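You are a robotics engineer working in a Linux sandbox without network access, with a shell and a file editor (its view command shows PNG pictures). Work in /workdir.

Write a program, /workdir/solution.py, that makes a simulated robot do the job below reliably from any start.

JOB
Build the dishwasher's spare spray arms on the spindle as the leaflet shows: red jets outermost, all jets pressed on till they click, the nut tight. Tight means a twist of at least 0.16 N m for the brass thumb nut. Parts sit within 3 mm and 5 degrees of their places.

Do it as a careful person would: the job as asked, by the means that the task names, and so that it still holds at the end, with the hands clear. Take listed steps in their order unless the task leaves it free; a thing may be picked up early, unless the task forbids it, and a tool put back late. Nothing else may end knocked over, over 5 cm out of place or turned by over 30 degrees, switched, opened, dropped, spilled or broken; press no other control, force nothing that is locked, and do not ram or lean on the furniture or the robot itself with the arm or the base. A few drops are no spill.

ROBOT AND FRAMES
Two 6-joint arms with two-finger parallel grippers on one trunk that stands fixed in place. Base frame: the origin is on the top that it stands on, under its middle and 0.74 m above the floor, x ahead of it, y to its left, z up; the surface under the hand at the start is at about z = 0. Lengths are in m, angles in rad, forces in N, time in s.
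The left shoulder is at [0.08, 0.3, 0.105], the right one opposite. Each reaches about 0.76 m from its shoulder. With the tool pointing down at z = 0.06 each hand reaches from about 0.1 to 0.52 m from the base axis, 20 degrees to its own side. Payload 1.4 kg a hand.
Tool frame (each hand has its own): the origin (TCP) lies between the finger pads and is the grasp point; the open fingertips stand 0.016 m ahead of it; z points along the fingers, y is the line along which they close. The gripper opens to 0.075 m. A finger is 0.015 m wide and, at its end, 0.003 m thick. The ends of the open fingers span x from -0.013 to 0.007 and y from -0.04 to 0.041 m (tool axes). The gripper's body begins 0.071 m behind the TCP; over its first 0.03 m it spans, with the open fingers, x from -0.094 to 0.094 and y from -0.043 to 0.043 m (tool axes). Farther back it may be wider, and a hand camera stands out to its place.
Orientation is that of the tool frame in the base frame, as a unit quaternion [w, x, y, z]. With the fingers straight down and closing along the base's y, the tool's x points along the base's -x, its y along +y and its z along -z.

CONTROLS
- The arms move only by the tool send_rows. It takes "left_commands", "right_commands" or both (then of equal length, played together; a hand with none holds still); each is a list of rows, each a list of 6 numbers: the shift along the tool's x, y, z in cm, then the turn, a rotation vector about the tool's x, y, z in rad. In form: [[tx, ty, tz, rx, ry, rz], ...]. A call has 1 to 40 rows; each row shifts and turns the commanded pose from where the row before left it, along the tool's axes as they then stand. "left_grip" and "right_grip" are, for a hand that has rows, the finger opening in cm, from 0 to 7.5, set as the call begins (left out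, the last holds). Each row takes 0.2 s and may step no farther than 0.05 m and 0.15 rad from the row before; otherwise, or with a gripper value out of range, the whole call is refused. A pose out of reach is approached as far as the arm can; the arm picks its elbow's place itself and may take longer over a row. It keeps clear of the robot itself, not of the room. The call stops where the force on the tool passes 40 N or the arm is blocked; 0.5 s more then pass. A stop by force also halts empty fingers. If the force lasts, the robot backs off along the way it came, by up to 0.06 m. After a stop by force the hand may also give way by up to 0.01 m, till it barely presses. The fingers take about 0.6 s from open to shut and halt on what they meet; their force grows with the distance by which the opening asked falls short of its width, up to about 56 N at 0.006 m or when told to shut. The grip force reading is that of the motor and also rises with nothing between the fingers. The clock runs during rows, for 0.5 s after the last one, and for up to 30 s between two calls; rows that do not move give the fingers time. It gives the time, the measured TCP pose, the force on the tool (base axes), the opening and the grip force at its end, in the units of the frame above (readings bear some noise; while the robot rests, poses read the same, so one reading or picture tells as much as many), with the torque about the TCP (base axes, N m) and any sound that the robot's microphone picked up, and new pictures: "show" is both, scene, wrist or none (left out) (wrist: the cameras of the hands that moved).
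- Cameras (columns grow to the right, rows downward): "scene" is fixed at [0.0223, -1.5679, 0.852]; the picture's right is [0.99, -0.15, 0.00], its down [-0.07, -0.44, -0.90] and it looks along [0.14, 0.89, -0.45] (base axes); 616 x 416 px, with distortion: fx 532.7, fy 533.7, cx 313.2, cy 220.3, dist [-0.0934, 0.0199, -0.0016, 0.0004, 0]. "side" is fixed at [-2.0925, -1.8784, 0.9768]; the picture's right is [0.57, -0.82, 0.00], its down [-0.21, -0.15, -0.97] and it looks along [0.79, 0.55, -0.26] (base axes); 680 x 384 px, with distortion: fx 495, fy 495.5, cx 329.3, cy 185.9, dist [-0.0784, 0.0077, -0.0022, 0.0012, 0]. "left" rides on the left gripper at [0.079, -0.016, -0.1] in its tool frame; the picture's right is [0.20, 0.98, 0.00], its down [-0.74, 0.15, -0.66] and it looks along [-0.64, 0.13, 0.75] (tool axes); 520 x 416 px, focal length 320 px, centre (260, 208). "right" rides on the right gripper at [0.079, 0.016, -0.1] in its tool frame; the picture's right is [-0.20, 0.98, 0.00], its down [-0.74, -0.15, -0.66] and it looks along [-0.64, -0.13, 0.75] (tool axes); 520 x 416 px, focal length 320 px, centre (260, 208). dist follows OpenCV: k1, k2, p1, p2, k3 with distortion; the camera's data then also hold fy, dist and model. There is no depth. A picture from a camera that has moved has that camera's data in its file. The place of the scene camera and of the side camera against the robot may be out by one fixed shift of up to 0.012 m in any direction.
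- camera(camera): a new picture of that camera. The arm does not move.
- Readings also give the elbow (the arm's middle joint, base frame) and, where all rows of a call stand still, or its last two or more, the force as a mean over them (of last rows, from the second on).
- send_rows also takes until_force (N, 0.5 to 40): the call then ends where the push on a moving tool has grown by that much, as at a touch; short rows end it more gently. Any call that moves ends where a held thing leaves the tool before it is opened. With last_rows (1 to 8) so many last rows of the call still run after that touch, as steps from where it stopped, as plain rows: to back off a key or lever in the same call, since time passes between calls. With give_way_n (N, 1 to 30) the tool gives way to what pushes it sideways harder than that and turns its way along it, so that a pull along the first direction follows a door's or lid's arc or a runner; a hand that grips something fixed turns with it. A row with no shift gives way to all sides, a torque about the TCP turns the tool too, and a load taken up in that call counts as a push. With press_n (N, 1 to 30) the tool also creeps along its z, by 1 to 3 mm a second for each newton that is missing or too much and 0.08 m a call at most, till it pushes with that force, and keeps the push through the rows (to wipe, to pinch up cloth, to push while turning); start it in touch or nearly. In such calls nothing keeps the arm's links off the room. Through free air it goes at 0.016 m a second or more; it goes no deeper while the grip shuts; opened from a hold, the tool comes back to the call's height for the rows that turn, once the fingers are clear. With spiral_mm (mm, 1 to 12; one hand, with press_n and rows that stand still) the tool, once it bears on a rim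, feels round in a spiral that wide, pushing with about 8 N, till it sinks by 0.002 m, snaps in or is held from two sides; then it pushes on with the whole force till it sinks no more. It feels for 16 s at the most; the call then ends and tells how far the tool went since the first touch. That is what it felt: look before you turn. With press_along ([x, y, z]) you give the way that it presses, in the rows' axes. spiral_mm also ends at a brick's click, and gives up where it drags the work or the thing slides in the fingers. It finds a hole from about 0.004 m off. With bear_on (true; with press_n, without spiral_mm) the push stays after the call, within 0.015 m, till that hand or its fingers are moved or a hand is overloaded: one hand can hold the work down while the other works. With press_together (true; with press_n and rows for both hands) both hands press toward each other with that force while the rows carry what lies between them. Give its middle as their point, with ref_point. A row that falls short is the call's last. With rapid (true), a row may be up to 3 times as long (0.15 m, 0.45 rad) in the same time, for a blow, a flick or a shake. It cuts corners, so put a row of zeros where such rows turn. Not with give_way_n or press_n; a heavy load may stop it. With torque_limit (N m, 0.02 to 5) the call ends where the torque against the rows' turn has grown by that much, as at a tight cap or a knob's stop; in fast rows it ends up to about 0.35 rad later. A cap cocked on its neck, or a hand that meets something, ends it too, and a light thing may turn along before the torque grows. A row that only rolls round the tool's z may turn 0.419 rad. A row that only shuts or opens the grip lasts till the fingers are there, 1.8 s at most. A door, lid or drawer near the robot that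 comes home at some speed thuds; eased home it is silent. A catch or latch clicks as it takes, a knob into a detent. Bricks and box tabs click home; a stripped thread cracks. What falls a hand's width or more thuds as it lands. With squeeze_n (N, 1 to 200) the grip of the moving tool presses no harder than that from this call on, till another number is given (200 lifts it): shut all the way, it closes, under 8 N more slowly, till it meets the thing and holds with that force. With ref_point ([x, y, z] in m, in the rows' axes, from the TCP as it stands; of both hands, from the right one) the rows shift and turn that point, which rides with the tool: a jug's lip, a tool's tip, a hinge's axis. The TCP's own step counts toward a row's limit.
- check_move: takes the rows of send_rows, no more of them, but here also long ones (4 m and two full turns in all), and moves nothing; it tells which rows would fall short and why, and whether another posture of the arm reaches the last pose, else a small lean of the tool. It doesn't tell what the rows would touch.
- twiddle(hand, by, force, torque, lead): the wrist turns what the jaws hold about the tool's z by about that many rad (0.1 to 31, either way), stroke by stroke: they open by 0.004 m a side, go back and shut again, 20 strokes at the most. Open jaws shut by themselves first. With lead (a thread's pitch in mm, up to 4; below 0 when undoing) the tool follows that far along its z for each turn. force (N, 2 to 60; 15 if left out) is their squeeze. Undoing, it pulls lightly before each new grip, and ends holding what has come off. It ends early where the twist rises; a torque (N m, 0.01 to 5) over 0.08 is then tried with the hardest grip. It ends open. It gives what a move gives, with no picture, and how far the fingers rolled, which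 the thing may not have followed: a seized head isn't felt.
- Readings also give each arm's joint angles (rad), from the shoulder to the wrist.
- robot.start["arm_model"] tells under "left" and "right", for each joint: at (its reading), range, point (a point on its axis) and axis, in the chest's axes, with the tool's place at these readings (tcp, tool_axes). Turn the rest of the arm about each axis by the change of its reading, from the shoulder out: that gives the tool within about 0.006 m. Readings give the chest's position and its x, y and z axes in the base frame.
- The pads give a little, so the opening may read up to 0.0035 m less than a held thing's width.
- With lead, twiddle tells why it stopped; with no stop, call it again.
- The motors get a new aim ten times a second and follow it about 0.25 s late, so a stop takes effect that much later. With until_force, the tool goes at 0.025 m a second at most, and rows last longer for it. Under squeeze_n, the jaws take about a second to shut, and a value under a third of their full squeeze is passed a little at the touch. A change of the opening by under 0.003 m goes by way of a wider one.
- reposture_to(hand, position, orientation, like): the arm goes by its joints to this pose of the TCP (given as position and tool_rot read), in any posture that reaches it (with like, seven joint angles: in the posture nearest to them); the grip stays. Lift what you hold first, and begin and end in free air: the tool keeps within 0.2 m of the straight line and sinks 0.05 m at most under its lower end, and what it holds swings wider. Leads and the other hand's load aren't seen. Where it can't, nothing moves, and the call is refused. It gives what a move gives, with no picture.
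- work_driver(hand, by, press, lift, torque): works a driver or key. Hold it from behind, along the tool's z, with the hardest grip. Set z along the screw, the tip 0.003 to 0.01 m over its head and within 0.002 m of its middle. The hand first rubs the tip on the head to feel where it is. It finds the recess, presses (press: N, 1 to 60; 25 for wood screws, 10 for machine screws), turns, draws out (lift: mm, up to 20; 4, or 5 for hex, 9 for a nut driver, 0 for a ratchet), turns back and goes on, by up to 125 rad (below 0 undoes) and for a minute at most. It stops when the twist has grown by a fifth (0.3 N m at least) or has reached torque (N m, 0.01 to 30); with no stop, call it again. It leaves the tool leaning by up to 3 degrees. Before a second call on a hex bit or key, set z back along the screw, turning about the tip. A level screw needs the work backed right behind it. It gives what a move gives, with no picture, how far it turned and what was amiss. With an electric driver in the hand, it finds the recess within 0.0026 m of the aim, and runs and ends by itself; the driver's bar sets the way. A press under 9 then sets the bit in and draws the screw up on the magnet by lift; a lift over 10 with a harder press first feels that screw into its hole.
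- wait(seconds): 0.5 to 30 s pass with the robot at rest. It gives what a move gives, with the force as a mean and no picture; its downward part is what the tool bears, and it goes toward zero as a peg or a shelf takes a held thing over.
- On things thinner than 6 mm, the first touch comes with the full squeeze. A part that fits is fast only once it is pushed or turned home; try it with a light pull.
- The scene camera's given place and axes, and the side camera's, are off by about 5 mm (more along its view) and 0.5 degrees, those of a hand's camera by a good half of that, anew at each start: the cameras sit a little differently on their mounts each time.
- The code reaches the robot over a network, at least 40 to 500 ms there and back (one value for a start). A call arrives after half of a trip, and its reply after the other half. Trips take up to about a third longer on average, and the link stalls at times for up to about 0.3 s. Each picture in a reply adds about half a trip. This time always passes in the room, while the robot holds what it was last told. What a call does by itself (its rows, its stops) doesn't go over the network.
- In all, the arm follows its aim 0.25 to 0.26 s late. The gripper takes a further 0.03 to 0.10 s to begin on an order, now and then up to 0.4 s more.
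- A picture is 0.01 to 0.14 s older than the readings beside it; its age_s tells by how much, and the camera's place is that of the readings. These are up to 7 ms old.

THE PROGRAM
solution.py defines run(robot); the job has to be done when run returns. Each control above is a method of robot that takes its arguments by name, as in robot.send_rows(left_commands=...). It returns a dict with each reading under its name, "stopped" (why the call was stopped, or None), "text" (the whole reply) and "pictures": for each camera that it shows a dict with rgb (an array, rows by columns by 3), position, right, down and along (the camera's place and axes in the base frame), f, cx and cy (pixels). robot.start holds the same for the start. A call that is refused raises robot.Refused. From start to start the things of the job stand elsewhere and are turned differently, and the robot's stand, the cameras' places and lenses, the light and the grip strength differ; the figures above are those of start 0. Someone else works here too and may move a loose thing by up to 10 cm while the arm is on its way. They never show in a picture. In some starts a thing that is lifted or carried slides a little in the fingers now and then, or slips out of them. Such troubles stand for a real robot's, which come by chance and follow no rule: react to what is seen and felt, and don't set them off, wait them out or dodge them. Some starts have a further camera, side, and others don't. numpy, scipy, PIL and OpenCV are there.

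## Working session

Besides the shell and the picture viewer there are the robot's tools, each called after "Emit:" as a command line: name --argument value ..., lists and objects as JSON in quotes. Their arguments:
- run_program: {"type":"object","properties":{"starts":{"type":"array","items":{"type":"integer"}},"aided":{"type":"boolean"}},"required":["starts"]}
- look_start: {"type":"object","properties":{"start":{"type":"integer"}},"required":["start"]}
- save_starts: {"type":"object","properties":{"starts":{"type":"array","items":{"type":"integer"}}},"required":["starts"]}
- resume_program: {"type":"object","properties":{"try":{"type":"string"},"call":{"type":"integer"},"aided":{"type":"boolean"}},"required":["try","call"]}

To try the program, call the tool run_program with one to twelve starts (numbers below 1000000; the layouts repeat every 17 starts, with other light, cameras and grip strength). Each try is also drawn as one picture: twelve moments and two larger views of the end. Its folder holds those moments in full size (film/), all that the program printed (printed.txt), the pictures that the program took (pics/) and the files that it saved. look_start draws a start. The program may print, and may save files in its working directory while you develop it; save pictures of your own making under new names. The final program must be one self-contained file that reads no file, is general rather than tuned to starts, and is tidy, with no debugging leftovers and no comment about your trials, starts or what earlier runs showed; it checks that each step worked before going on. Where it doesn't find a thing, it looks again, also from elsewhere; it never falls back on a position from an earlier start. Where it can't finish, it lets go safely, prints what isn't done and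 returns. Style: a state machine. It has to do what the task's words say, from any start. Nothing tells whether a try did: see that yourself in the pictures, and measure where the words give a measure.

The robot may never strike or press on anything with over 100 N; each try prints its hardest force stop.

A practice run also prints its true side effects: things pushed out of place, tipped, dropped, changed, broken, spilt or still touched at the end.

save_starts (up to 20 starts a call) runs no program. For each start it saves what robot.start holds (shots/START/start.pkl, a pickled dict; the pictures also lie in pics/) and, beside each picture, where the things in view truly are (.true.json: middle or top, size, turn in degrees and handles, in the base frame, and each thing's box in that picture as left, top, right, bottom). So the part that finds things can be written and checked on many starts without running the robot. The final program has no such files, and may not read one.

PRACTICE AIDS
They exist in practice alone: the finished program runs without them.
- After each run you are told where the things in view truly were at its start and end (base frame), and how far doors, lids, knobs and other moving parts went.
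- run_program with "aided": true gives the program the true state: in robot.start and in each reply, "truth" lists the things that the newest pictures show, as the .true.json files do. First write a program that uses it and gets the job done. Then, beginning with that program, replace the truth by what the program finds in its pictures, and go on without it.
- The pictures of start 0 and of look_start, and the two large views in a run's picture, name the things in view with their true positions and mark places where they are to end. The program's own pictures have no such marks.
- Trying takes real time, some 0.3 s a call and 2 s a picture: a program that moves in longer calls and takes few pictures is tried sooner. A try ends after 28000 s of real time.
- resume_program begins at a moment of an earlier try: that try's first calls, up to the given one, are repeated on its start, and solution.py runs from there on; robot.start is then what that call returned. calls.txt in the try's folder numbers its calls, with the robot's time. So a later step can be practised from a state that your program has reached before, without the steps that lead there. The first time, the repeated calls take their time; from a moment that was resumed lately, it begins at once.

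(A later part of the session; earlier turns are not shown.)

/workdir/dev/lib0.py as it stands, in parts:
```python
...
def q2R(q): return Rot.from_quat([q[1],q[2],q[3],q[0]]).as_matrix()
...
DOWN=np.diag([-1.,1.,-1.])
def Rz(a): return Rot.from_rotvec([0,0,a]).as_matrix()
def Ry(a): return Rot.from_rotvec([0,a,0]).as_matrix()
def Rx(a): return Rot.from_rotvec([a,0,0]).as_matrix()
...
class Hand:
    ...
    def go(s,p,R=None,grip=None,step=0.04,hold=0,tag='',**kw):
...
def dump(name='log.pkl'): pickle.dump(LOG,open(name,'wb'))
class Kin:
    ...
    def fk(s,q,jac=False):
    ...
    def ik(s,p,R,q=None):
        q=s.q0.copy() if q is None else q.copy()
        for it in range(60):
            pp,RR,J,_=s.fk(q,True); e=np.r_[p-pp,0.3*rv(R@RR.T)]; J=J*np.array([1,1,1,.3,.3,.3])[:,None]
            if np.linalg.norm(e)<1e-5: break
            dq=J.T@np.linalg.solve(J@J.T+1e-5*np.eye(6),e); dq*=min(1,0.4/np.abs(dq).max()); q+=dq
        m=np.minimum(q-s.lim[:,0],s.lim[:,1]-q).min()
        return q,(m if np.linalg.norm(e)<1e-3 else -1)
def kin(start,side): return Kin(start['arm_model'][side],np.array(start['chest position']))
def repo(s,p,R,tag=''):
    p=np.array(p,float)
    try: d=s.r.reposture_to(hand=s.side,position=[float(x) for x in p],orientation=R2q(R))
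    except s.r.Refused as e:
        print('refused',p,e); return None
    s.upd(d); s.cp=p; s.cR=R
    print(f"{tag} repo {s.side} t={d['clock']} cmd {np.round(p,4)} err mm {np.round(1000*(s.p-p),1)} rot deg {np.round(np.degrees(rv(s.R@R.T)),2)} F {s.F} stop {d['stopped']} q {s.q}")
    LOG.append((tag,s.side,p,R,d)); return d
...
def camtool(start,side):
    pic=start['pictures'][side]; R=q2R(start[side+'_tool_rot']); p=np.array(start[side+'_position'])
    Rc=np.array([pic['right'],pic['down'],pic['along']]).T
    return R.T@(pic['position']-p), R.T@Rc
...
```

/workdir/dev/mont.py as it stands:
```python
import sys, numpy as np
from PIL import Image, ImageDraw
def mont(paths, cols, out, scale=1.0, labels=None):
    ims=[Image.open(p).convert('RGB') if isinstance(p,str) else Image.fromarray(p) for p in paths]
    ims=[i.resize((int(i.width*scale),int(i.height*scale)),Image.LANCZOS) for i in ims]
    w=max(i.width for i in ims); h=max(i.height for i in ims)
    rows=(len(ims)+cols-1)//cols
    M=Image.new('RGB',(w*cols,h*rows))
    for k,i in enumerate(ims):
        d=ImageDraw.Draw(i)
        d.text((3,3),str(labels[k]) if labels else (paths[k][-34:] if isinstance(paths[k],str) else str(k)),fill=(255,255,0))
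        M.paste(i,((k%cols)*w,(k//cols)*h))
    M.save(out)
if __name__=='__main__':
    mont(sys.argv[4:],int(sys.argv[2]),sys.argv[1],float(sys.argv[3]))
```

Emit:
run_program --starts '[9]'

```text
start 9: the program ran to its end; ended at 37 s after 33 calls; force stops 0; side effects: none; picture: runs/006_start9/film.png
truly, at the start (base frame, m): slide ring middle [0.454, 0.255, 0.008], turned 77.0 degrees; wide wash arm middle [0.14, 0.075, 0.013], turned -96.0 degrees; spacer bush middle [0.503, -0.366, 0.011], turned 35.0 degrees; thin rinse arm middle [0.508, -0.31, 0.013], turned -177.0 degrees; brass thumb nut middle [0.297, -0.047, 0.011], turned -104.0 degrees; wash jet middle [0.317, 0.088, 0.011], turned -45.0 degrees; wash jet middle [0.505, 0.083, 0.011], turned 117.0 degrees; wash jet middle [0.527, 0.22, 0.01], turned 12.0 degrees; wash jet middle [0.507, -0.084, 0.011], turned -112.0 degrees; drive jet middle [0.382, 0.014, 0.011], turned 24.0 degrees; drive jet middle [0.5, -0.126, 0.011], turned 40.0 degrees; rinse jet middle [0.367, -0.237, 0.011], turned 134.0 degrees; rinse jet middle [0.34, -0.171, 0.011], turned -174.0 degrees; rinse jet middle [0.231, -0.303, 0.011], turned 158.0 degrees; rinse jet middle [0.169, -0.264, 0.008], turned -123.0 degrees; push pin middle [0.409, 0.385, 0.024], turned -90.0 degrees
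truly, at the end (base frame, m): slide ring middle [0.454, 0.255, 0.008], turned 77.0 degrees; wide wash arm middle [0.14, 0.075, 0.013], turned -96.0 degrees; spacer bush middle [0.503, -0.366, 0.011], turned 35.0 degrees; thin rinse arm middle [0.508, -0.31, 0.013], turned -177.0 degrees; brass thumb nut middle [0.297, -0.047, 0.011], turned -104.0 degrees; wash jet middle [0.317, 0.088, 0.011], turned -45.0 degrees; wash jet middle [0.505, 0.083, 0.011], turned 117.0 degrees; wash jet middle [0.527, 0.22, 0.01], turned 12.0 degrees; wash jet middle [0.507, -0.084, 0.011], turned -112.0 degrees; drive jet middle [0.382, 0.014, 0.011], turned 24.0 degrees; drive jet middle [0.5, -0.126, 0.011], turned 40.0 degrees; rinse jet middle [0.367, -0.237, 0.011], turned 134.0 degrees; rinse jet middle [0.34, -0.171, 0.011], turned -174.0 degrees; rinse jet middle [0.231, -0.303, 0.011], turned 158.0 degrees; rinse jet middle [0.169, -0.264, 0.008], turned -123.0 degrees; push pin middle [0.309, 0.385, 0.024], turned -90.0 degrees
8  0.9 -2.3] stop None q [ 0.187  0.429  0.     1.593  1.073  1.571 -0.012]
skip yellow [ 0.42027543 -0.23948781  0.03459526] 0.6671312143080526
 repo right t=23.6 cmd [ 0.367 -0.237  0.17 ] err mm [-2.8 -1.8  5.5] rot deg [0.03 0.1  0.32] F [-0.4 -1.3  3.2] stop None q [ 0.195 -0.222  0.     1.888  0.876  1.562 -0.01 ]
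 repo right t=24.9 cmd [ 0.297 -0.047  0.17 ] err mm [-5.4 -5.2 -4.7] rot deg [-0.65  0.83  0.71] F [-2.3 -4.1 -3.6] stop None q [ 0.817 -0.103  0.     1.824  0.84   1.562 -0.009]
nut repo right t=26.2 cmd [ 0.3255 -0.0298  0.0549] err mm [-0.7  0.5 -4.5] rot deg [-0.04 -0.71 -0.31] F [-5.9 -4.  -1.9] stop None q [ 0.801  0.56   0.     1.395  1.133  1.58  -0.01 ]
skip nut [ 0.34193521 -0.01827217  0.03459526] 0.7957513215394627
 repo right t=28.1 cmd [ 0.297 -0.047  0.17 ] err mm [-1.8 -3.   6.1] rot deg [-0.05  0.18  0.56] F [ 0.8 -0.9  2.9] stop None q [ 0.813 -0.098  0.     1.782  0.86   1.562 -0.01 ]
 repo right t=29.5 cmd [ 0.508 -0.31   0.17 ] err mm [-2.4 -4.7 -0.4] rot deg [-0.24 -0.31 -1.44] F [-6.5  0.1 -4.3] stop None q [-0.03   0.29   0.     1.386  0.862  1.583  0.012]
skip thin [ 0.53980497 -0.31972605  0.0639049 ] -1
skip thin [ 0.55938253 -0.32429323  0.04359526] 1.2736748976572163
 repo right t=30.5 cmd [ 0.508 -0.31   0.17 ] err mm [-2.2 -4.2  0.3] rot deg [-0.06 -0.43 -1.26] F [-7.1 -1.1 -4.1] stop None q [-0.03   0.29   0.     1.384  0.862  1.58   0.01 ]
 repo right t=31.6 cmd [ 0.42  -0.315  0.17 ] err mm [0.9 1.  5.2] rot deg [-0.11 -0.53 -0.4 ] F [3.1 0.  3. ] stop None q [-0.037 -0.04   0.     1.737  0.836  1.58   0.01 ]
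thin2 repo right t=33.0 cmd [ 0.4516 -0.3253  0.0639] err mm [ 1.4  1.2 -5.2] rot deg [-0.29 -0.31 -0.37] F [-5.7  0.1 -1.9] stop None q [-0.058  0.621  0.     1.264  1.206  1.576 -0.01 ]
skip thin2 [ 0.47109684 -0.33028312  0.04359526] 0.8713703665412602
 repo right t=34.6 cmd [ 0.42  -0.315  0.17 ] err mm [-4.5 -2.8  7. ] rot deg [-0.3   0.41 -0.11] F [ 0.7 -1.7  2.8] stop None q [-0.047 -0.047  0.     1.73   0.864  1.574 -0.007]
 repo right t=35.9 cmd [ 0.503 -0.366  0.17 ] err mm [-2.5  1.1 -1.7] rot deg [-0.21  0.1   0.24] F [-6.7  1.5 -4.4] stop None q [-0.145  0.293  0.     1.384  0.866  1.574 -0.002]
skip bush [ 0.53333672 -0.37963215  0.0549049 ] -1
skip bush [ 0.55218828 -0.3866149   0.03459526] 1.2540824452490673
 repo right t=36.8 cmd [ 0.503 -0.366  0.17 ] err mm [-1.   0.8  1.1] rot deg [-0.23 -0.26  0.24] F [-5.9  1.5 -4.4] stop None q [-0.145  0.293  0.     1.375  0.867  1.574 -0.002]
```

```bash
cd /workdir; grep skip runs/006_start9/printed.txt; python3 - <<'E'
import sys,glob,pickle; sys.path.insert(0,'dev')
from mont import mont
import numpy as np
L=[l for l in pickle.load(open('runs/006_start9/log.pkl','rb')) if l[4].get('pictures')]
print(L[0][4].keys())
ims=[l[4]['pictures'][l[1]]['rgb'][::-1,::-1][216:,110:410].copy() for l in L]
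mont(ims,3,'pics/m1.png',2,[f'{i} {l[0]}' for i,l in enumerate(L)])
E
```

```text
skip blue [0.36392297 0.06512679 0.03416408] 0.7372831590620721
skip ring [0.50581119 0.26136785 0.03116408] 0.9963174781817861
skip wide [0.16851974 0.03127846 0.04316408] 0.43839357654472133
skip wide2 [0.18894242 0.13523742 0.04316408] 0.26028005580893376
skip yellow [ 0.42027543 -0.23948781  0.03459526] 0.6671312143080526
skip nut [ 0.34193521 -0.01827217  0.03459526] 0.7957513215394627
skip thin [ 0.53980497 -0.31972605  0.0639049 ] -1
skip thin [ 0.55938253 -0.32429323  0.04359526] 1.2736748976572163
skip thin2 [ 0.47109684 -0.33028312  0.04359526] 0.8713703665412602
skip bush [ 0.53333672 -0.37963215  0.0549049 ] -1
skip bush [ 0.55218828 -0.3866149   0.03459526] 1.2540824452490673
dict_keys(['stopped', 'text', 'taken', 'pictures'])
```

View /workdir/pics/m1.png

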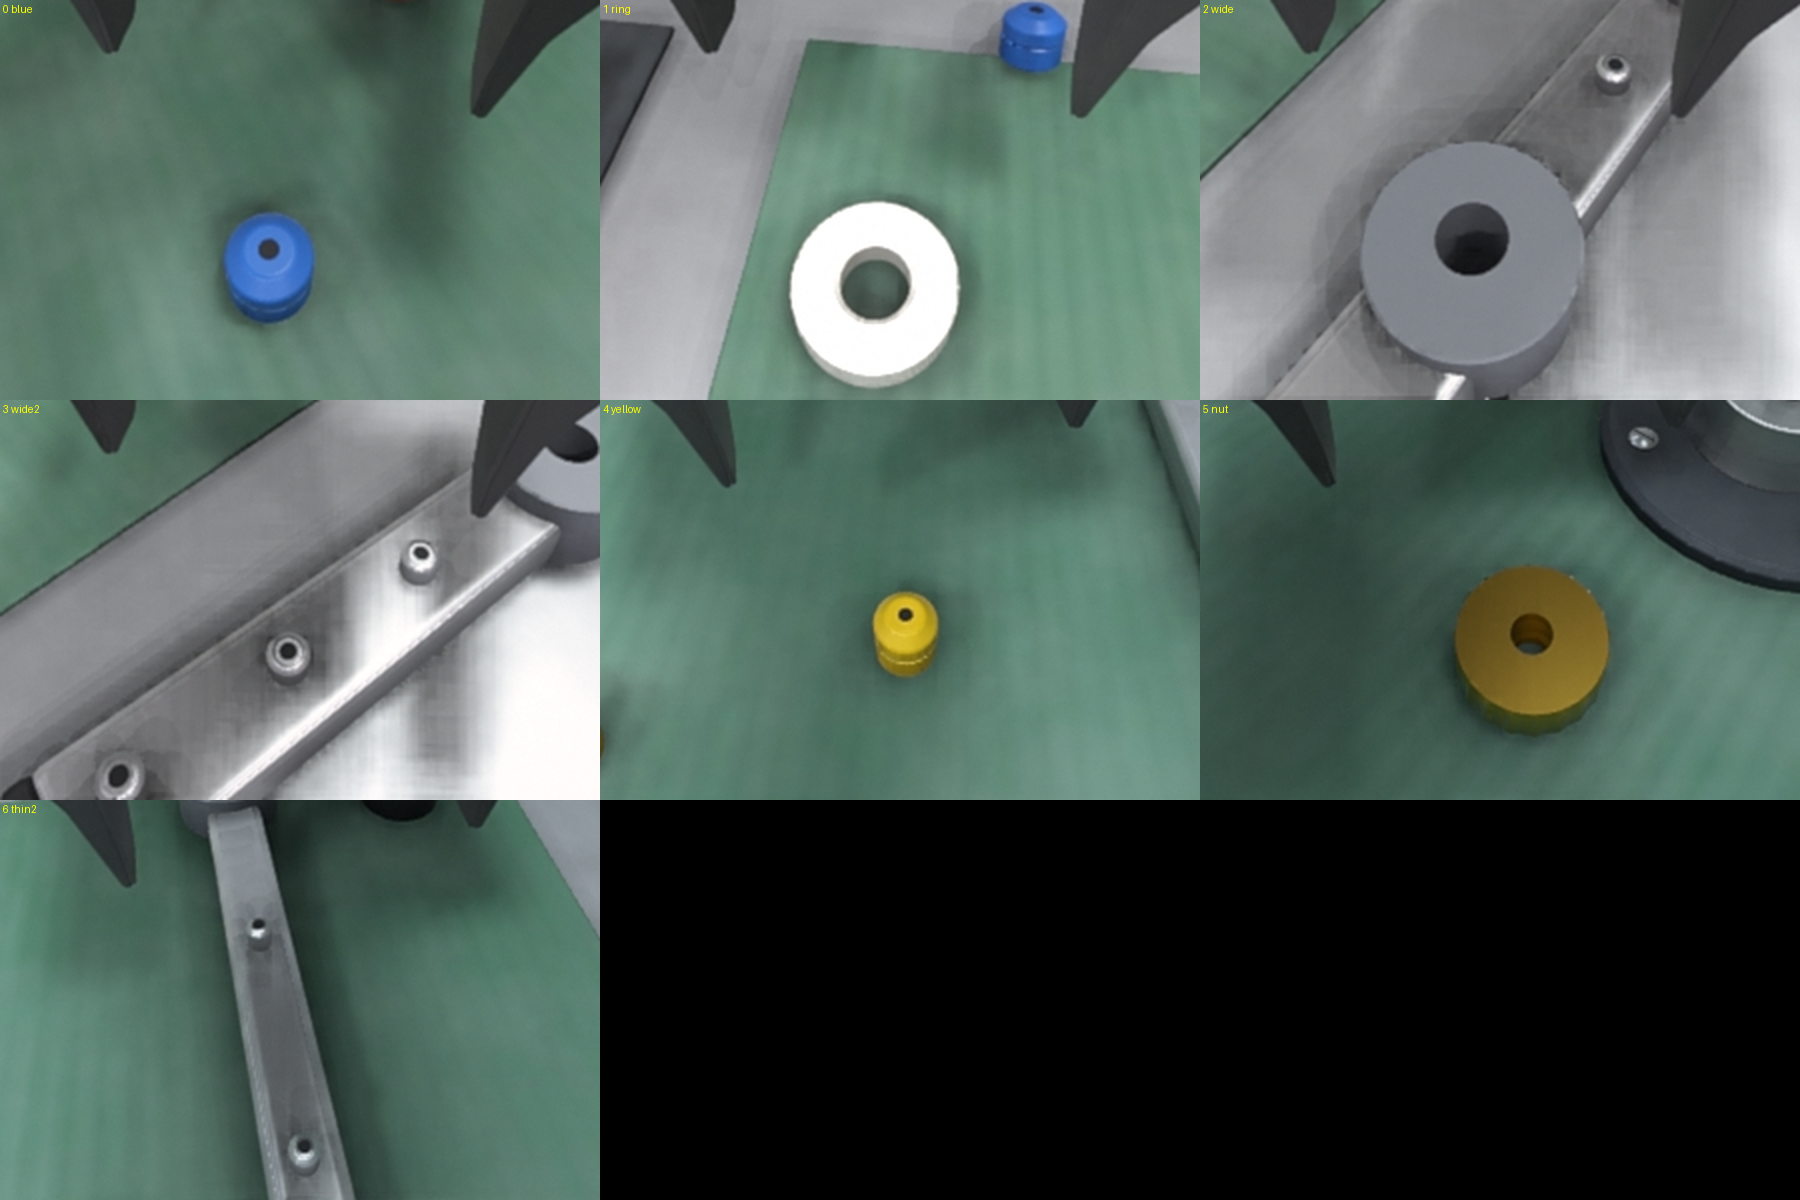

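```bash
cd /workdir; cat dev/lib0.py > solution.py; cat >> solution.py <<'E'
import io,contextlib
def run(robot):
    Hs={s:Hand(robot,s) for s in ('left','right')}; Ks={s:kin(robot.start,s) for s in Hs}
    rng=np.random.default_rng(1)
    with contextlib.redirect_stdout(io.StringIO()):
      for side,sg in (('left',1),('right',-1)):
        H=Hs[side];K=Ks[side]
        n=0; poses=[]
        while len(poses)<36:
            az=-sg*rng.uniform(-0.2,1.3); r=rng.uniform(0.15,0.42); z=rng.uniform(0.135,0.22); tilt=rng.uniform(-0.15,0.4); roll=rng.uniform(-1.3,1.3)
            p=np.array([0.06+r*np.cos(az),sg*0.3+r*np.sin(az),z])
            if p[0]>0.43 or p[0]<0.2 or sg*p[1]<-0.05: continue
            R=Rz(az)@Ry(-tilt)@Rx(rng.uniform(-.2,.2))@DOWN@Rz(roll)
            if K.ik(p,R)[1]<0.08: continue
            poses.append((roll,p,R))
        for _,p,R in sorted(poses,key=lambda x:x[0]):
            d=H.go(p,R,show='wrist',hold=2,tag='cal')
            if d['stopped'] or any('out of reach' in k for k in d): H.repo([0.3,sg*0.3,0.15],Ry(-0.2)@DOWN)
        H.repo([0.25,sg*0.35,0.15],Ry(-0.2)@DOWN)
    dump()
E
```

```text
(no output)
```

Emit:
run_program --starts '[9,16,4]' --aided true

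```text
start 9: the program ran to its end; ended at 165 s after 74 calls; force stops 0; side effects: none; picture: runs/007_start9/film.png
truly, at the start (base frame, m): slide ring middle [0.454, 0.255, 0.008], turned 77.0 degrees; wide wash arm middle [0.14, 0.075, 0.013], turned -96.0 degrees; spacer bush middle [0.503, -0.366, 0.011], turned 35.0 degrees; thin rinse arm middle [0.508, -0.31, 0.013], turned -177.0 degrees; brass thumb nut middle [0.297, -0.047, 0.011], turned -104.0 degrees; wash jet middle [0.317, 0.088, 0.011], turned -45.0 degrees; wash jet middle [0.505, 0.083, 0.011], turned 117.0 degrees; wash jet middle [0.527, 0.22, 0.01], turned 12.0 degrees; wash jet middle [0.507, -0.084, 0.011], turned -112.0 degrees; drive jet middle [0.382, 0.014, 0.011], turned 24.0 degrees; drive jet middle [0.5, -0.126, 0.011], turned 40.0 degrees; rinse jet middle [0.367, -0.237, 0.011], turned 134.0 degrees; rinse jet middle [0.34, -0.171, 0.011], turned -174.0 degrees; rinse jet middle [0.231, -0.303, 0.011], turned 158.0 degrees; rinse jet middle [0.169, -0.264, 0.008], turned -123.0 degrees; push pin middle [0.409, 0.385, 0.024], turned -90.0 degrees
truly, at the end (base frame, m): slide ring middle [0.454, 0.255, 0.008], turned 77.0 degrees; wide wash arm middle [0.14, 0.075, 0.013], turned -96.0 degrees; spacer bush middle [0.503, -0.366, 0.011], turned 35.0 degrees; thin rinse arm middle [0.508, -0.31, 0.013], turned -177.0 degrees; brass thumb nut middle [0.297, -0.047, 0.011], turned -104.0 degrees; wash jet middle [0.317, 0.088, 0.011], turned -45.0 degrees; wash jet middle [0.505, 0.083, 0.011], turned 117.0 degrees; wash jet middle [0.527, 0.22, 0.01], turned 12.0 degrees; wash jet middle [0.507, -0.084, 0.011], turned -112.0 degrees; drive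 jet middle [0.382, 0.014, 0.011], turned 24.0 degrees; drive jet middle [0.5, -0.126, 0.011], turned 40.0 degrees; rinse jet middle [0.367, -0.237, 0.011], turned 134.0 degrees; rinse jet middle [0.34, -0.171, 0.011], turned -174.0 degrees; rinse jet middle [0.231, -0.303, 0.011], turned 158.0 degrees; rinse jet middle [0.169, -0.264, 0.008], turned -123.0 degrees; push pin middle [0.259, 0.385, 0.024], turned -90.0 degrees

start 16: the program ran to its end; ended at 162 s after 74 calls; force stops 0; side effects: none; picture: runs/007_start16/film.png
truly, at the start (base frame, m): slide ring middle [0.455, 0.02, 0.008], turned -131.0 degrees; wide wash arm middle [0.161, 0.242, 0.013], turned 97.0 degrees; spacer bush middle [0.337, -0.216, 0.011], turned -140.0 degrees; thin rinse arm middle [0.183, -0.151, 0.01], turned -87.0 degrees; brass thumb nut middle [0.284, -0.035, 0.011], turned 156.0 degrees; wash jet middle [0.419, 0.23, 0.011], turned -150.0 degrees; wash jet middle [0.442, 0.079, 0.011], turned 38.0 degrees; wash jet middle [0.278, 0.103, 0.011], turned 6.0 degrees; wash jet middle [0.237, 0.276, 0.011], turned 150.0 degrees; drive jet middle [0.281, 0.191, 0.011], turned -130.0 degrees; drive jet middle [0.434, -0.042, 0.011], turned 73.0 degrees; rinse jet middle [0.328, -0.032, 0.011], turned 2.0 degrees; rinse jet middle [0.478, -0.166, 0.011], turned 170.0 degrees; rinse jet middle [0.307, -0.11, 0.011], turned 103.0 degrees; rinse jet middle [0.387, -0.051, 0.011], turned 19.0 degrees; rack tag middle [0.474, 0.453, 0.02], turned -90.0 degrees
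truly, at the end (base frame, m): slide ring middle [0.455, 0.02, 0.008], turned -131.0 degrees; wide wash arm middle [0.161, 0.242, 0.013], turned 97.0 degrees; spacer bush middle [0.337, -0.216, 0.011], turned -140.0 degrees; thin rinse arm middle [0.183, -0.151, 0.01], turned -87.0 degrees; brass thumb nut middle [0.284, -0.035, 0.011], turned 156.0 degrees; wash jet middle [0.419, 0.23, 0.011], turned -150.0 degrees; wash jet middle [0.442, 0.079, 0.011], turned 38.0 degrees; wash jet middle [0.278, 0.103, 0.011], turned 6.0 degrees; wash jet middle [0.237, 0.276, 0.011], turned 150.0 degrees; drive jet middle [0.281, 0.191, 0.011], turned -130.0 degrees; drive jet middle [0.434, -0.042, 0.011], turned 73.0 degrees; rinse jet middle [0.328, -0.032, 0.011], turned 2.0 degrees; rinse jet middle [0.478, -0.166, 0.011], turned 170.0 degrees; rinse jet middle [0.307, -0.11, 0.011], turned 103.0 degrees; rinse jet middle [0.387, -0.051, 0.011], turned 19.0 degrees; push pin middle [0.359, 0.485, 0.024], turned -90.0 degrees

start 4: the program ran to its end; ended at 147 s after 74 calls; force stops 0; side effects: none; picture: runs/007_start4/film.png
truly, at the start (base frame, m): slide ring middle [0.331, 0.377, 0.008], turned -8.0 degrees; wide wash arm middle [0.257, 0.211, 0.016], turned -89.0 degrees; spacer bush middle [0.281, -0.046, 0.011], turned -75.0 degrees; thin rinse arm middle [0.209, -0.202, 0.013], turned -179.0 degrees; brass thumb nut middle [0.424, -0.134, 0.011], turned -92.0 degrees; wash jet middle [0.376, 0.096, 0.011], turned 116.0 degrees; wash jet middle [0.346, -0.011, 0.011], turned -49.0 degrees; wash jet middle [0.304, 0.03, 0.011], turned 176.0 degrees; wash jet middle [0.415, 0.367, 0.011], turned 32.0 degrees; drive jet middle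 [0.417, 0.229, 0.011], turned -61.0 degrees; drive jet middle [0.448, -0.061, 0.011], turned 9.0 degrees; rinse jet middle [0.491, 0.052, 0.011], turned -12.0 degrees; rinse jet middle [0.336, -0.26, 0.011], turned 174.0 degrees; rinse jet middle [0.364, 0.146, 0.011], turned 63.0 degrees; rinse jet middle [0.38, -0.075, 0.011], turned 167.0 degrees; rack tag middle [0.474, 0.453, 0.02], turned -90.0 degrees
truly, at the end (base frame, m): slide ring middle [0.331, 0.377, 0.008], turned -8.0 degrees; wide wash arm middle [0.257, 0.211, 0.016], turned -89.0 degrees; spacer bush middle [0.281, -0.046, 0.011], turned -75.0 degrees; thin rinse arm middle [0.209, -0.202, 0.013], turned -179.0 degrees; brass thumb nut middle [0.424, -0.134, 0.011], turned -92.0 degrees; wash jet middle [0.346, -0.011, 0.011], turned -49.0 degrees; wash jet middle [0.304, 0.03, 0.011], turned 176.0 degrees; wash jet middle [0.415, 0.367, 0.011], turned 32.0 degrees; drive jet middle [0.417, 0.229, 0.011], turned -61.0 degrees; drive jet middle [0.448, -0.061, 0.011], turned 9.0 degrees; rinse jet middle [0.491, 0.052, 0.011], turned -12.0 degrees; rinse jet middle [0.336, -0.26, 0.011], turned 174.0 degrees; push pin middle [0.259, 0.485, 0.024], turned -90.0 degrees; push pin middle [0.309, 0.485, 0.024], turned -90.0 degrees; push pin middle [0.359, 0.485, 0.024], turned -90.0 degrees; spray face middle [0.269, -0.57, 0.008], turned -90.0 degrees
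```

```bash
ls /workdir/runs
```

```text
002_start1
003_start9
004_start9
005_start9
006_start9
007_start16
007_start4
007_start9
```

```bash
cd /workdir; cat > dev/cal1.py <<'E'
import sys; sys.path.insert(0,'dev')
from lib0 import *
import cv2
from scipy import ndimage as ndi
from scipy.optimize import least_squares
np.set_printoptions(precision=2,suppress=True,linewidth=200)
def blobs(rgb):
    f=rgb.astype(np.float32)+4; r,g,b=f[...,0],f[...,1],f[...,2]
    out=[]
    for name,m in (('wash jet',(b>1.3*g)&(b>1.8*r)),('drive jet',(r>1.9*g)&(r>1.9*b)),('rinse jet',(g>2.0*b)&(r>g*1.0)&(r<1.6*g))):
        m=ndi.binary_fill_holes(ndi.binary_closing(m,iterations=1))
        n,lab,st,cen=cv2.connectedComponentsWithStats(m.astype(np.uint8))
        for i in range(1,n):
            x,y,w,h,a=st[i]
            if a<80 or x<2 or y<2 or x+w>518 or y+h>414: continue
            inner=ndi.binary_erosion(lab==i,iterations=2)
            v=f.max(2); v0=np.median(v[inner]) if inner.any() else 0
            if not inner.any(): continue
            vs=cv2.GaussianBlur(v,(0,0),0.8); vv=np.where(inner,vs,999); k=np.unravel_index(vv.argmin(),vv.shape)
            win=v[k[0]-4:k[0]+5,k[1]-4:k[1]+5]
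            if win.shape!=(9,9): continue
            lo=vs[k]; hi=np.percentile(win,75)
            if lo>0.7*hi: continue
            wt=np.clip((lo+hi)/2+0.15*(hi-lo)-win,0,None)*inner[k[0]-4:k[0]+5,k[1]-4:k[1]+5]; c=np.array(ndi.center_of_mass(wt))+np.array(k)-4
            out.append((name,c[::-1],a,cen[i]))
    return out
def load(run):
    s=int(run.split('start')[1]); st=pickle.load(open(f'shots/{s}/start.pkl','rb'))
    L=pickle.load(open(run+'/log.pkl','rb')); T={}
    for l in L:
        for t in l[4].get('truth',[]):
            if 'jet' in t['name'] and t['tilt']==0: T[(t['name'],)+tuple(t['centre'][:2])]=t
    T=list(T.values()); P=np.array([t['centre'][:2]+[t['foot_top_z'][1]] for t in T])
    obs=[]
    for l in L:
        if l[0]!='cal': continue
        pic=l[4]['pictures'][l[1]]; Rc=np.array([pic['right'],pic['down'],pic['along']]); o=[]
        for name,c,a,cen in blobs(pic['rgb']):
            X=(P-pic['position'])@Rc.T; uv=X[:,:2]/X[:,2:]*pic['f']+[260,208]
            d=np.linalg.norm(uv-c,axis=1)+1e3*np.array([t['name']!=name for t in T])+1e3*(X[:,2]<0); j=d.argmin()
            ex=(0.016*320/X[j,2])**2
            if d[j]<45 and 0.5<a/ex<1.7 and np.linalg.norm(c-cen)<0.6*np.sqrt(a): o.append((j,c))
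        obs.append((l[1],l[4],o,l[2],l[3]))
    return st,P,obs
if __name__=='__main__':
  for run in sys.argv[1:]:
    st,P,obs=load(run); pickle.dump((st,P,[(a,{k:v for k,v in b.items() if k!='pictures'},o,cp,cR) for a,b,o,cp,cR in obs]),open(run+'/obs.pkl','wb'))
    print(run)
    for side,d,o,_,_ in obs:
        if len(o)<5: continue
        pic=d['pictures'][side]; Rc=np.array([pic['right'],pic['down'],pic['along']]).T; p=np.array(d[side+'_position'])
        def res(x):
            R=Rot.from_rotvec(x[3:]).as_matrix(); X=(P[[j for j,c in o]]-(p+x[:3]+R@(pic['position']-p)))@(R@Rc)
            return (X[:,:2]/X[:,2:]*pic['f']+[259.5,207.5]-np.array([c for j,c in o])).ravel()
        r=least_squares(res,np.zeros(6),loss='soft_l1')
        print(side,len(o),np.array(d[side+'_joint angles'])[[0,1,3,4,5,6]],'dp',r.x[:3]*1000,'dR',np.degrees(r.x[3:]),'rms %.2f'%np.sqrt(np.mean(r.fun**2)))
E
python3 dev/cal1.py runs/007_start9 runs/007_start4 runs/007_start16
```

```text
runs/007_start9
runs/007_start4
left 5 [ 0.8   0.22  1.48  1.4   1.65 -1.  ] dp [29.35 22.04 10.37] dR [-2.93 12.46  0.55] rms 0.39
runs/007_start16
right 6 [0.69 0.24 1.43 1.3  1.51 0.08] dp [  2.34 -16.28  -5.27] dR [ 5.45 -0.29  1.67] rms 3.10
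```

```bash
cd /workdir; cat > dev/cal2.py <<'E'
import sys; sys.path.insert(0,'dev')
from lib0 import *
from scipy.optimize import least_squares
np.set_printoptions(precision=2,suppress=True,linewidth=200)
def gravity(K,q):
    p,R,J,P=K.fk(q,True); A=J[3:].T
    com=[(P[1]+P[2])/2,(P[2]+P[3])/2,P[3]*0.3+P[4]*0.7,P[5],p-0.1*R[:,2]]; m=[1.2,0.7,0.45,0.4,0.9]
    return np.array([sum(m[k]*A[j]@np.cross(com[k]-P[j],[0,0,-9.81]) for k in range(max(j-1,0),5)) for j in range(6)])
for run in sys.argv[1:]:
    st,P,obs=pickle.load(open(run+'/obs.pkl','rb'))
    for side in ('left','right'):
        K=kin(st,side); c,Rc=camtool(st,side)
        O=[]
        for s,d,o,cp,cR in obs:
            if s!=side or not o: continue
            q0=np.array(d[side+'_joint angles'])[K.idx]
            q,_=K.ik(np.array(d[side+'_position']),q2R(d[side+'_tool_rot']),q0); qc,_=K.ik(cp,cR,q0)
            O.append((q,gravity(K,q),np.array([j for j,_ in o]),np.array([c for _,c in o]),qc-q))
        def res(x,model):
            out=[]
            for q,g,js,uv,e in O:
                dq=x[:6].copy()
                if 'g' in model: dq+=x[12:18]*g*0.01
                if 'b' in model: dq+=x[18:24]*np.tanh(g/0.05)
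                if 's' in model: dq+=x[24:30]*(q-K.q0)
                if 'e' in model: dq+=x[36:42]*np.tanh(e/0.005)
                p,R=K.fk(q+dq)
                if 'w' in model: W=Rot.from_rotvec(x[33:36]).as_matrix(); p=W@(p-K.pt[0])+K.pt[0]+x[30:33]; R=W@R
                X=(P[js]-(p+R@(c+x[6:9])))@(R@Rc@Rot.from_rotvec(x[9:12]).as_matrix())
                out.append((X[:,:2]/X[:,2:]*319.7+[259.5,207.5]-uv).ravel())
            return np.r_[np.concatenate(out),x/0.05*np.r_[np.ones(6),np.ones(6)*10,np.ones(6)*0.02,np.ones(24)]]
        print(run,side,len(O),sum(len(o[2]) for o in O),'raw',np.median(np.abs(res(np.zeros(42),'')[:-42])))
        for model in ('','g','gb','gs','gw','ge'):
            r=least_squares(res,np.zeros(42),args=(model,),loss='soft_l1',max_nfev=25)
            x=r.x; e=np.abs(r.fun[:-42])
            print('  ',model.ljust(3),'med %.2f p90 %.2f'%(np.median(e),np.percentile(e,90)),'off',np.degrees(x[:6]),'cam',x[6:9]*1000,np.degrees(x[9:12]),'g',x[12:18] if 'g' in model else '',np.degrees(x[18:24]) if 'b' in model else '',x[24:30]*100 if 's' in model else '',np.r_[x[30:33]*1000,np.degrees(x[33:36])] if 'w' in model else '',np.degrees(x[36:42]) if 'e' in model else '')
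E
time python3 dev/cal2.py runs/007_start9 runs/007_start4 runs/007_start16
```

```text
runs/007_start9 left 10 15 raw 6.083941390237175
       med 0.91 p90 4.43 off [ 0.06 -2.2   2.62 -2.09 -0.56  0.99] cam [-2.68  0.24  2.93] [-0.75  0.03  0.01] g     
   g   med 0.67 p90 3.65 off [ 0.22 -5.97  0.97 -3.54 -0.3   0.8 ] cam [-2.28  0.93  1.86] [-0.03 -0.   -0.02] g [-0.    0.62  1.09 -0.55  2.15  1.65]    
   gb  med 0.64 p90 3.61 off [ 0.13 -3.04 -0.47 -2.82 -0.35  0.46] cam [-1.22  0.28  3.52] [ 0.04 -0.03 -0.03] g [-0.    0.75  1.38 -0.49 -1.41  0.15] [ 0.   -3.04 -0.47  0.11  1.02  0.36]   
   gs  med 0.57 p90 3.41 off [-0.24 -1.8   0.16 -2.86 -0.37  0.7 ] cam [-1.8   0.94  2.84] [-0.08 -0.05 -0.06] g [-0.   -0.14  1.07  0.52  1.32 -0.42]  [ 1.01  8.05  1.92  1.4  -0.88 -0.33]  
   gw  med 0.47 p90 2.36 off [ 0.29 -2.13  0.04 -1.54 -0.66  1.11] cam [-4.75  0.87 -0.77] [ 0.    0.01 -0.01] g [ 0.    0.28  0.49 -0.5   0.41  0.65]   [  1.71   4.83 -15.09  -1.78  -1.26  -0.29] 
   ge  med 0.58 p90 1.81 off [ 0.09 -6.28  0.66 -3.51 -0.46  0.75] cam [-2.9   1.3   0.91] [-0.04 -0.05 -0.06] g [ 0.    0.71  1.21 -1.12  1.02  0.18]    [-0.07 -0.02  0.03 -0.07 -0.14  0.  ]
runs/007_start9 right 22 29 raw 12.08100518663904
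       med 1.21 p90 4.59 off [ 0.87 -0.1   1.25 -2.92 -1.03 -3.89] cam [18.75 -1.79 -2.77] [-3.4   0.44  0.33] g     
   g   med 1.43 p90 4.10 off [ 0.78 -3.96  5.66 -5.02 -1.41 -4.16] cam [ 8.14 -3.75 -9.59] [-0.94  0.11  0.1 ] g [ 0.    0.53 -0.52  0.39  0.24  0.17]    
   gb  med 0.96 p90 4.33 off [ 0.99 -2.17  4.82 -5.5  -1.2  -3.76] cam [ 9.56 -4.21 -9.26] [-1.07  0.21  0.19] g [ 0.    0.51 -1.67  2.05 -0.04  1.08] [ 0.   -2.17  4.82 -0.15  0.09  0.7 ]   
   gs  med 0.87 p90 2.82 off [ 0.36 -1.    2.05 -3.07 -1.3  -4.17] cam [10.93 -5.36  0.66] [-0.    0.3   0.26] g [-0.    0.07 -0.28  2.42  3.21  0.39]  [ 1.64  9.19  3.2   2.28 -0.98 -1.67]  
   gw  med 0.84 p90 3.04 off [ 0.01  0.79 -2.63 -2.69 -1.36 -4.83] cam [ 9.04 -4.57 -3.52] [-0.16  0.14  0.13] g [-0.    0.36  0.56 -0.68  2.02  2.81]   [-12.22   0.26  -9.53   0.7   -2.76   0.02] 
   ge  med 0.94 p90 4.66 off [ 1.34 -5.73 11.37 -6.25 -0.84 -3.77] cam [ 7.21 -3.92 -9.97] [-0.73  0.04  0.04] g [ 0.    0.79 -1.97  2.42  0.4   1.46]    [-0.15 -0.27 -0.01  0.06 -0.07 -0.2 ]
runs/007_start4 left 12 24 raw 5.947736531625402
       med 1.51 p90 11.98 off [-2.33 -0.97  1.96 -0.33 -2.78 -0.6 ] cam [  7.61   3.26 -14.81] [ 0.23 -0.   -0.03] g     
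   g   med 2.03 p90 8.59 off [ -3.55  14.11 -19.05   3.24  -5.02  -1.46] cam [ 13.11   6.21 -22.42] [-0.34  0.28  0.18] g [-0.   -2.78  5.67 -8.16  0.3  -0.05]    
   gb  med 2.24 p90 9.18 off [-2.77  6.67 -5.93  0.92 -4.12 -1.45] cam [ 22.36   5.77 -18.87] [-0.22  0.72  0.29] g [ 0.   -2.79  3.77 -5.96 -1.22 -0.03] [-0.    6.67 -5.93 -0.36  2.2  -0.45]   
   gs  med 1.87 p90 6.95 off [-2.42  5.1   0.04 15.47 -3.51 -0.64] cam [ 7.36  1.14 -0.92] [-0.17  1.42  0.42] g [  0.     0.61  -6.13 -10.03   0.46  -0.03]  [ -0.55 -21.33   4.61 -28.42  -1.34   1.32]  
   gw  med 1.24 p90 8.08 off [-0.5  12.15 -0.36 -5.96 -3.4   0.72] cam [ 8.67  2.74 -4.27] [-0.22  0.46  0.22] g [ 0.   -2.42  2.87 -0.26  0.7  -0.86]   [ 25.2    0.92 104.31   2.56   5.68   0.45] 
   ge  med 0.98 p90 11.03 off [-4.02 15.13 -8.79  4.15 -5.68 -1.6 ] cam [ 23.36   7.56 -14.61] [-0.19  0.15  0.09] g [ 0.   -2.8   1.39 -4.21  4.98 -0.41]    [-0.72  0.35  0.13 -0.33 -0.47  1.06]
runs/007_start4 right 19 25 raw 7.1406191878595
       med 1.06 p90 4.92 off [-1.65  1.54  0.68 -0.3  -1.5  -1.83] cam [  0.85  -1.6  -21.08] [ 1.27 -0.07 -0.07] g     
   g   med 0.95 p90 4.58 off [-1.41  4.42 -1.98  0.98 -1.23 -1.63] cam [  3.47  -0.99 -24.  ] [ 0.35 -0.03 -0.03] g [-0.   -0.29  0.37 -1.47 -1.78 -0.53]    
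   gb  med 0.92 p90 4.16 off [-1.57  2.15 -1.18  1.23 -1.37 -1.7 ] cam [  3.06  -0.47 -23.1 ] [ 0.44 -0.1  -0.1 ] g [-0.   -0.28  0.42 -1.79 -2.59  0.07] [ 0.    2.15 -1.18  0.12  0.13 -0.16]   
   gs  med 0.94 p90 4.69 off [-0.09  0.79 -2.62  2.6  -0.5  -1.38] cam [ 2.3  -2.29 -9.85] [0.31 0.08 0.08] g [-0.    0.18  0.12 -2.69 -1.6  -0.87]  [-2.39 -4.35 -1.56 -8.92 -1.29 -0.95]  
   gw  med 0.73 p90 4.07 off [-0.53 -3.85  1.38 -0.23 -1.46 -1.66] cam [  4.4   -4.47 -10.69] [0.47 0.19 0.18] g [ 0.    0.16  0.73 -0.39  0.97  1.22]   [14.85  3.25 27.1  -1.63  5.2  -0.5 ] 
   ge  med 0.74 p90 4.87 off [-1.4   4.44 -2.27  1.1  -1.17 -1.63] cam [  3.47  -0.58 -24.32] [ 0.31 -0.02 -0.03] g [-0.   -0.28  0.44 -1.75 -2.01 -0.27]    [-0.01  0.02 -0.02  0.05 -0.01 -0.14]
runs/007_start16 left 9 13 raw 24.0898209460356
       med 2.47 p90 10.99 off [-2.15  1.85 -0.33  3.86 -0.02 -1.67] cam [-3.16 -3.27 -7.24] [-0.26  0.01  0.06] g     
   g   med 2.48 p90 10.46 off [-2.11  3.28  1.34  4.88 -0.29 -1.77] cam [ 5.3  -1.98  2.3 ] [-0.05  0.09  0.12] g [ 0.   -0.27 -1.49  3.34  8.21  1.64]    
   gb  med 1.68 p90 12.18 off [-2.43  0.8   1.5   5.3  -0.28 -1.27] cam [ 3.14 -3.75  3.31] [-0.11  0.13  0.17] g [-0.   -0.11 -1.9   1.15  3.21  1.12] [-0.    0.8   1.5   0.38  0.38  1.44]   
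   gs  med 1.12 p90 6.35 off [ 3.45 -0.    1.08  2.25  3.3   2.38] cam [ 2.12 -2.53 -6.82] [-0.05  0.03 -0.02] g [ 0. -0.  0.  0.  0.  0.]  [-12.4   -3.03  -2.24   0.07  -0.44  -3.42]  
   gw  med 0.90 p90 9.13 off [ 0.24 -0.    2.75  4.99  2.39 -0.1 ] cam [-0.74  1.35 -4.29] [-0.13  0.01 -0.01] g [-0.  0.  0.  0.  0.  0.]   [31.43 -9.22  3.5  -3.1   2.23 -0.24] 
   ge  med 0.94 p90 12.02 off [-3.    5.05 -5.28  7.78 -2.21  0.11] cam [-6.18  4.7   1.2 ] [-0.09  0.06  0.02] g [ 0.    0.11 -0.07  0.17  0.02  0.03]    [ 0.35 -0.63  0.79  1.41 -0.07  0.92]
runs/007_start16 right 26 64 raw 3.6886857007053564
       med 1.89 p90 4.91 off [ 0.39 -1.51  1.19 -0.76  0.74 -0.18] cam [ 8.49 -4.18 -4.6 ] [-0.78  0.63  0.61] g     
   g   med 1.87 p90 4.99 off [ 0.27 -2.56  0.74 -0.96  0.59 -0.3 ] cam [ 7.32 -4.32 -3.61] [-0.3   0.58  0.55] g [-0.    0.14  0.25 -0.02  1.03  1.75]    
   gb  med 1.86 p90 4.99 off [ 0.29 -1.32  0.74 -1.13  0.64 -0.3 ] cam [ 7.43 -4.19 -3.88] [-0.33  0.6   0.55] g [0.   0.15 0.06 0.09 0.78 0.25] [-0.   -1.32  0.74  0.03  0.04  0.17]   
   gs  med 1.70 p90 5.01 off [ 0.34 -2.54 -1.59 -0.39  0.63 -0.28] cam [ 6.7  -3.92 -0.83] [-0.28  0.56  0.52] g [0.   0.15 0.89 0.31 0.79 0.68]  [-0.18  1.43  0.82  2.13 -1.29 -0.43]  
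   gw  med 1.68 p90 4.93 off [ 0.23 -2.21 -2.3  -0.06  1.04 -0.23] cam [ 6.54 -4.43 -6.53] [-0.24  0.59  0.56] g [-0.    0.15  0.98 -1.04  1.03  1.98]   [ 0.71  1.38 -9.5   0.98 -0.1   0.23] 
   ge  med 1.87 p90 4.54 off [ 0.48 -1.95  0.36 -1.22  0.57 -0.26] cam [ 7.34 -3.74 -5.89] [-0.44  0.48  0.46] g [-0.    0.11  0.4  -0.67  1.08  0.31]    [-0.27 -0.03 -0.05  0.16  0.04 -0.27]
real	1m37.303s
user	2m35.191s
sys	0m0.167s
```

```bash
cd /workdir; python3 - <<'E'
import sys; sys.path.insert(0,'dev')
from cal1 import *
from mont import mont
st,P,obs=load('runs/007_start16')
ims=[]
for side,d,o,_,_ in obs[2:72:6]:
    pic=d['pictures'][side]; im=pic['rgb'].copy(); Rc=np.array([pic['right'],pic['down'],pic['along']])
    X=(P-pic['position'])@Rc.T; uv=X[:,:2]/X[:,2:]*pic['f']+[260,208]
    for u,x in zip(uv,X):
        if x[2]>0: cv2.drawMarker(im,(int(u[0]),int(u[1])),(255,0,255),cv2.MARKER_CROSS,7)
    for n,c,a,cen in blobs(pic['rgb']): cv2.circle(im,(int(c[0]+.5),int(c[1]+.5)),5,(255,255,255))
    ims.append(im[:330])
mont(ims,3,'pics/m1.png',1.15)
E
```

```text
(no output)
```

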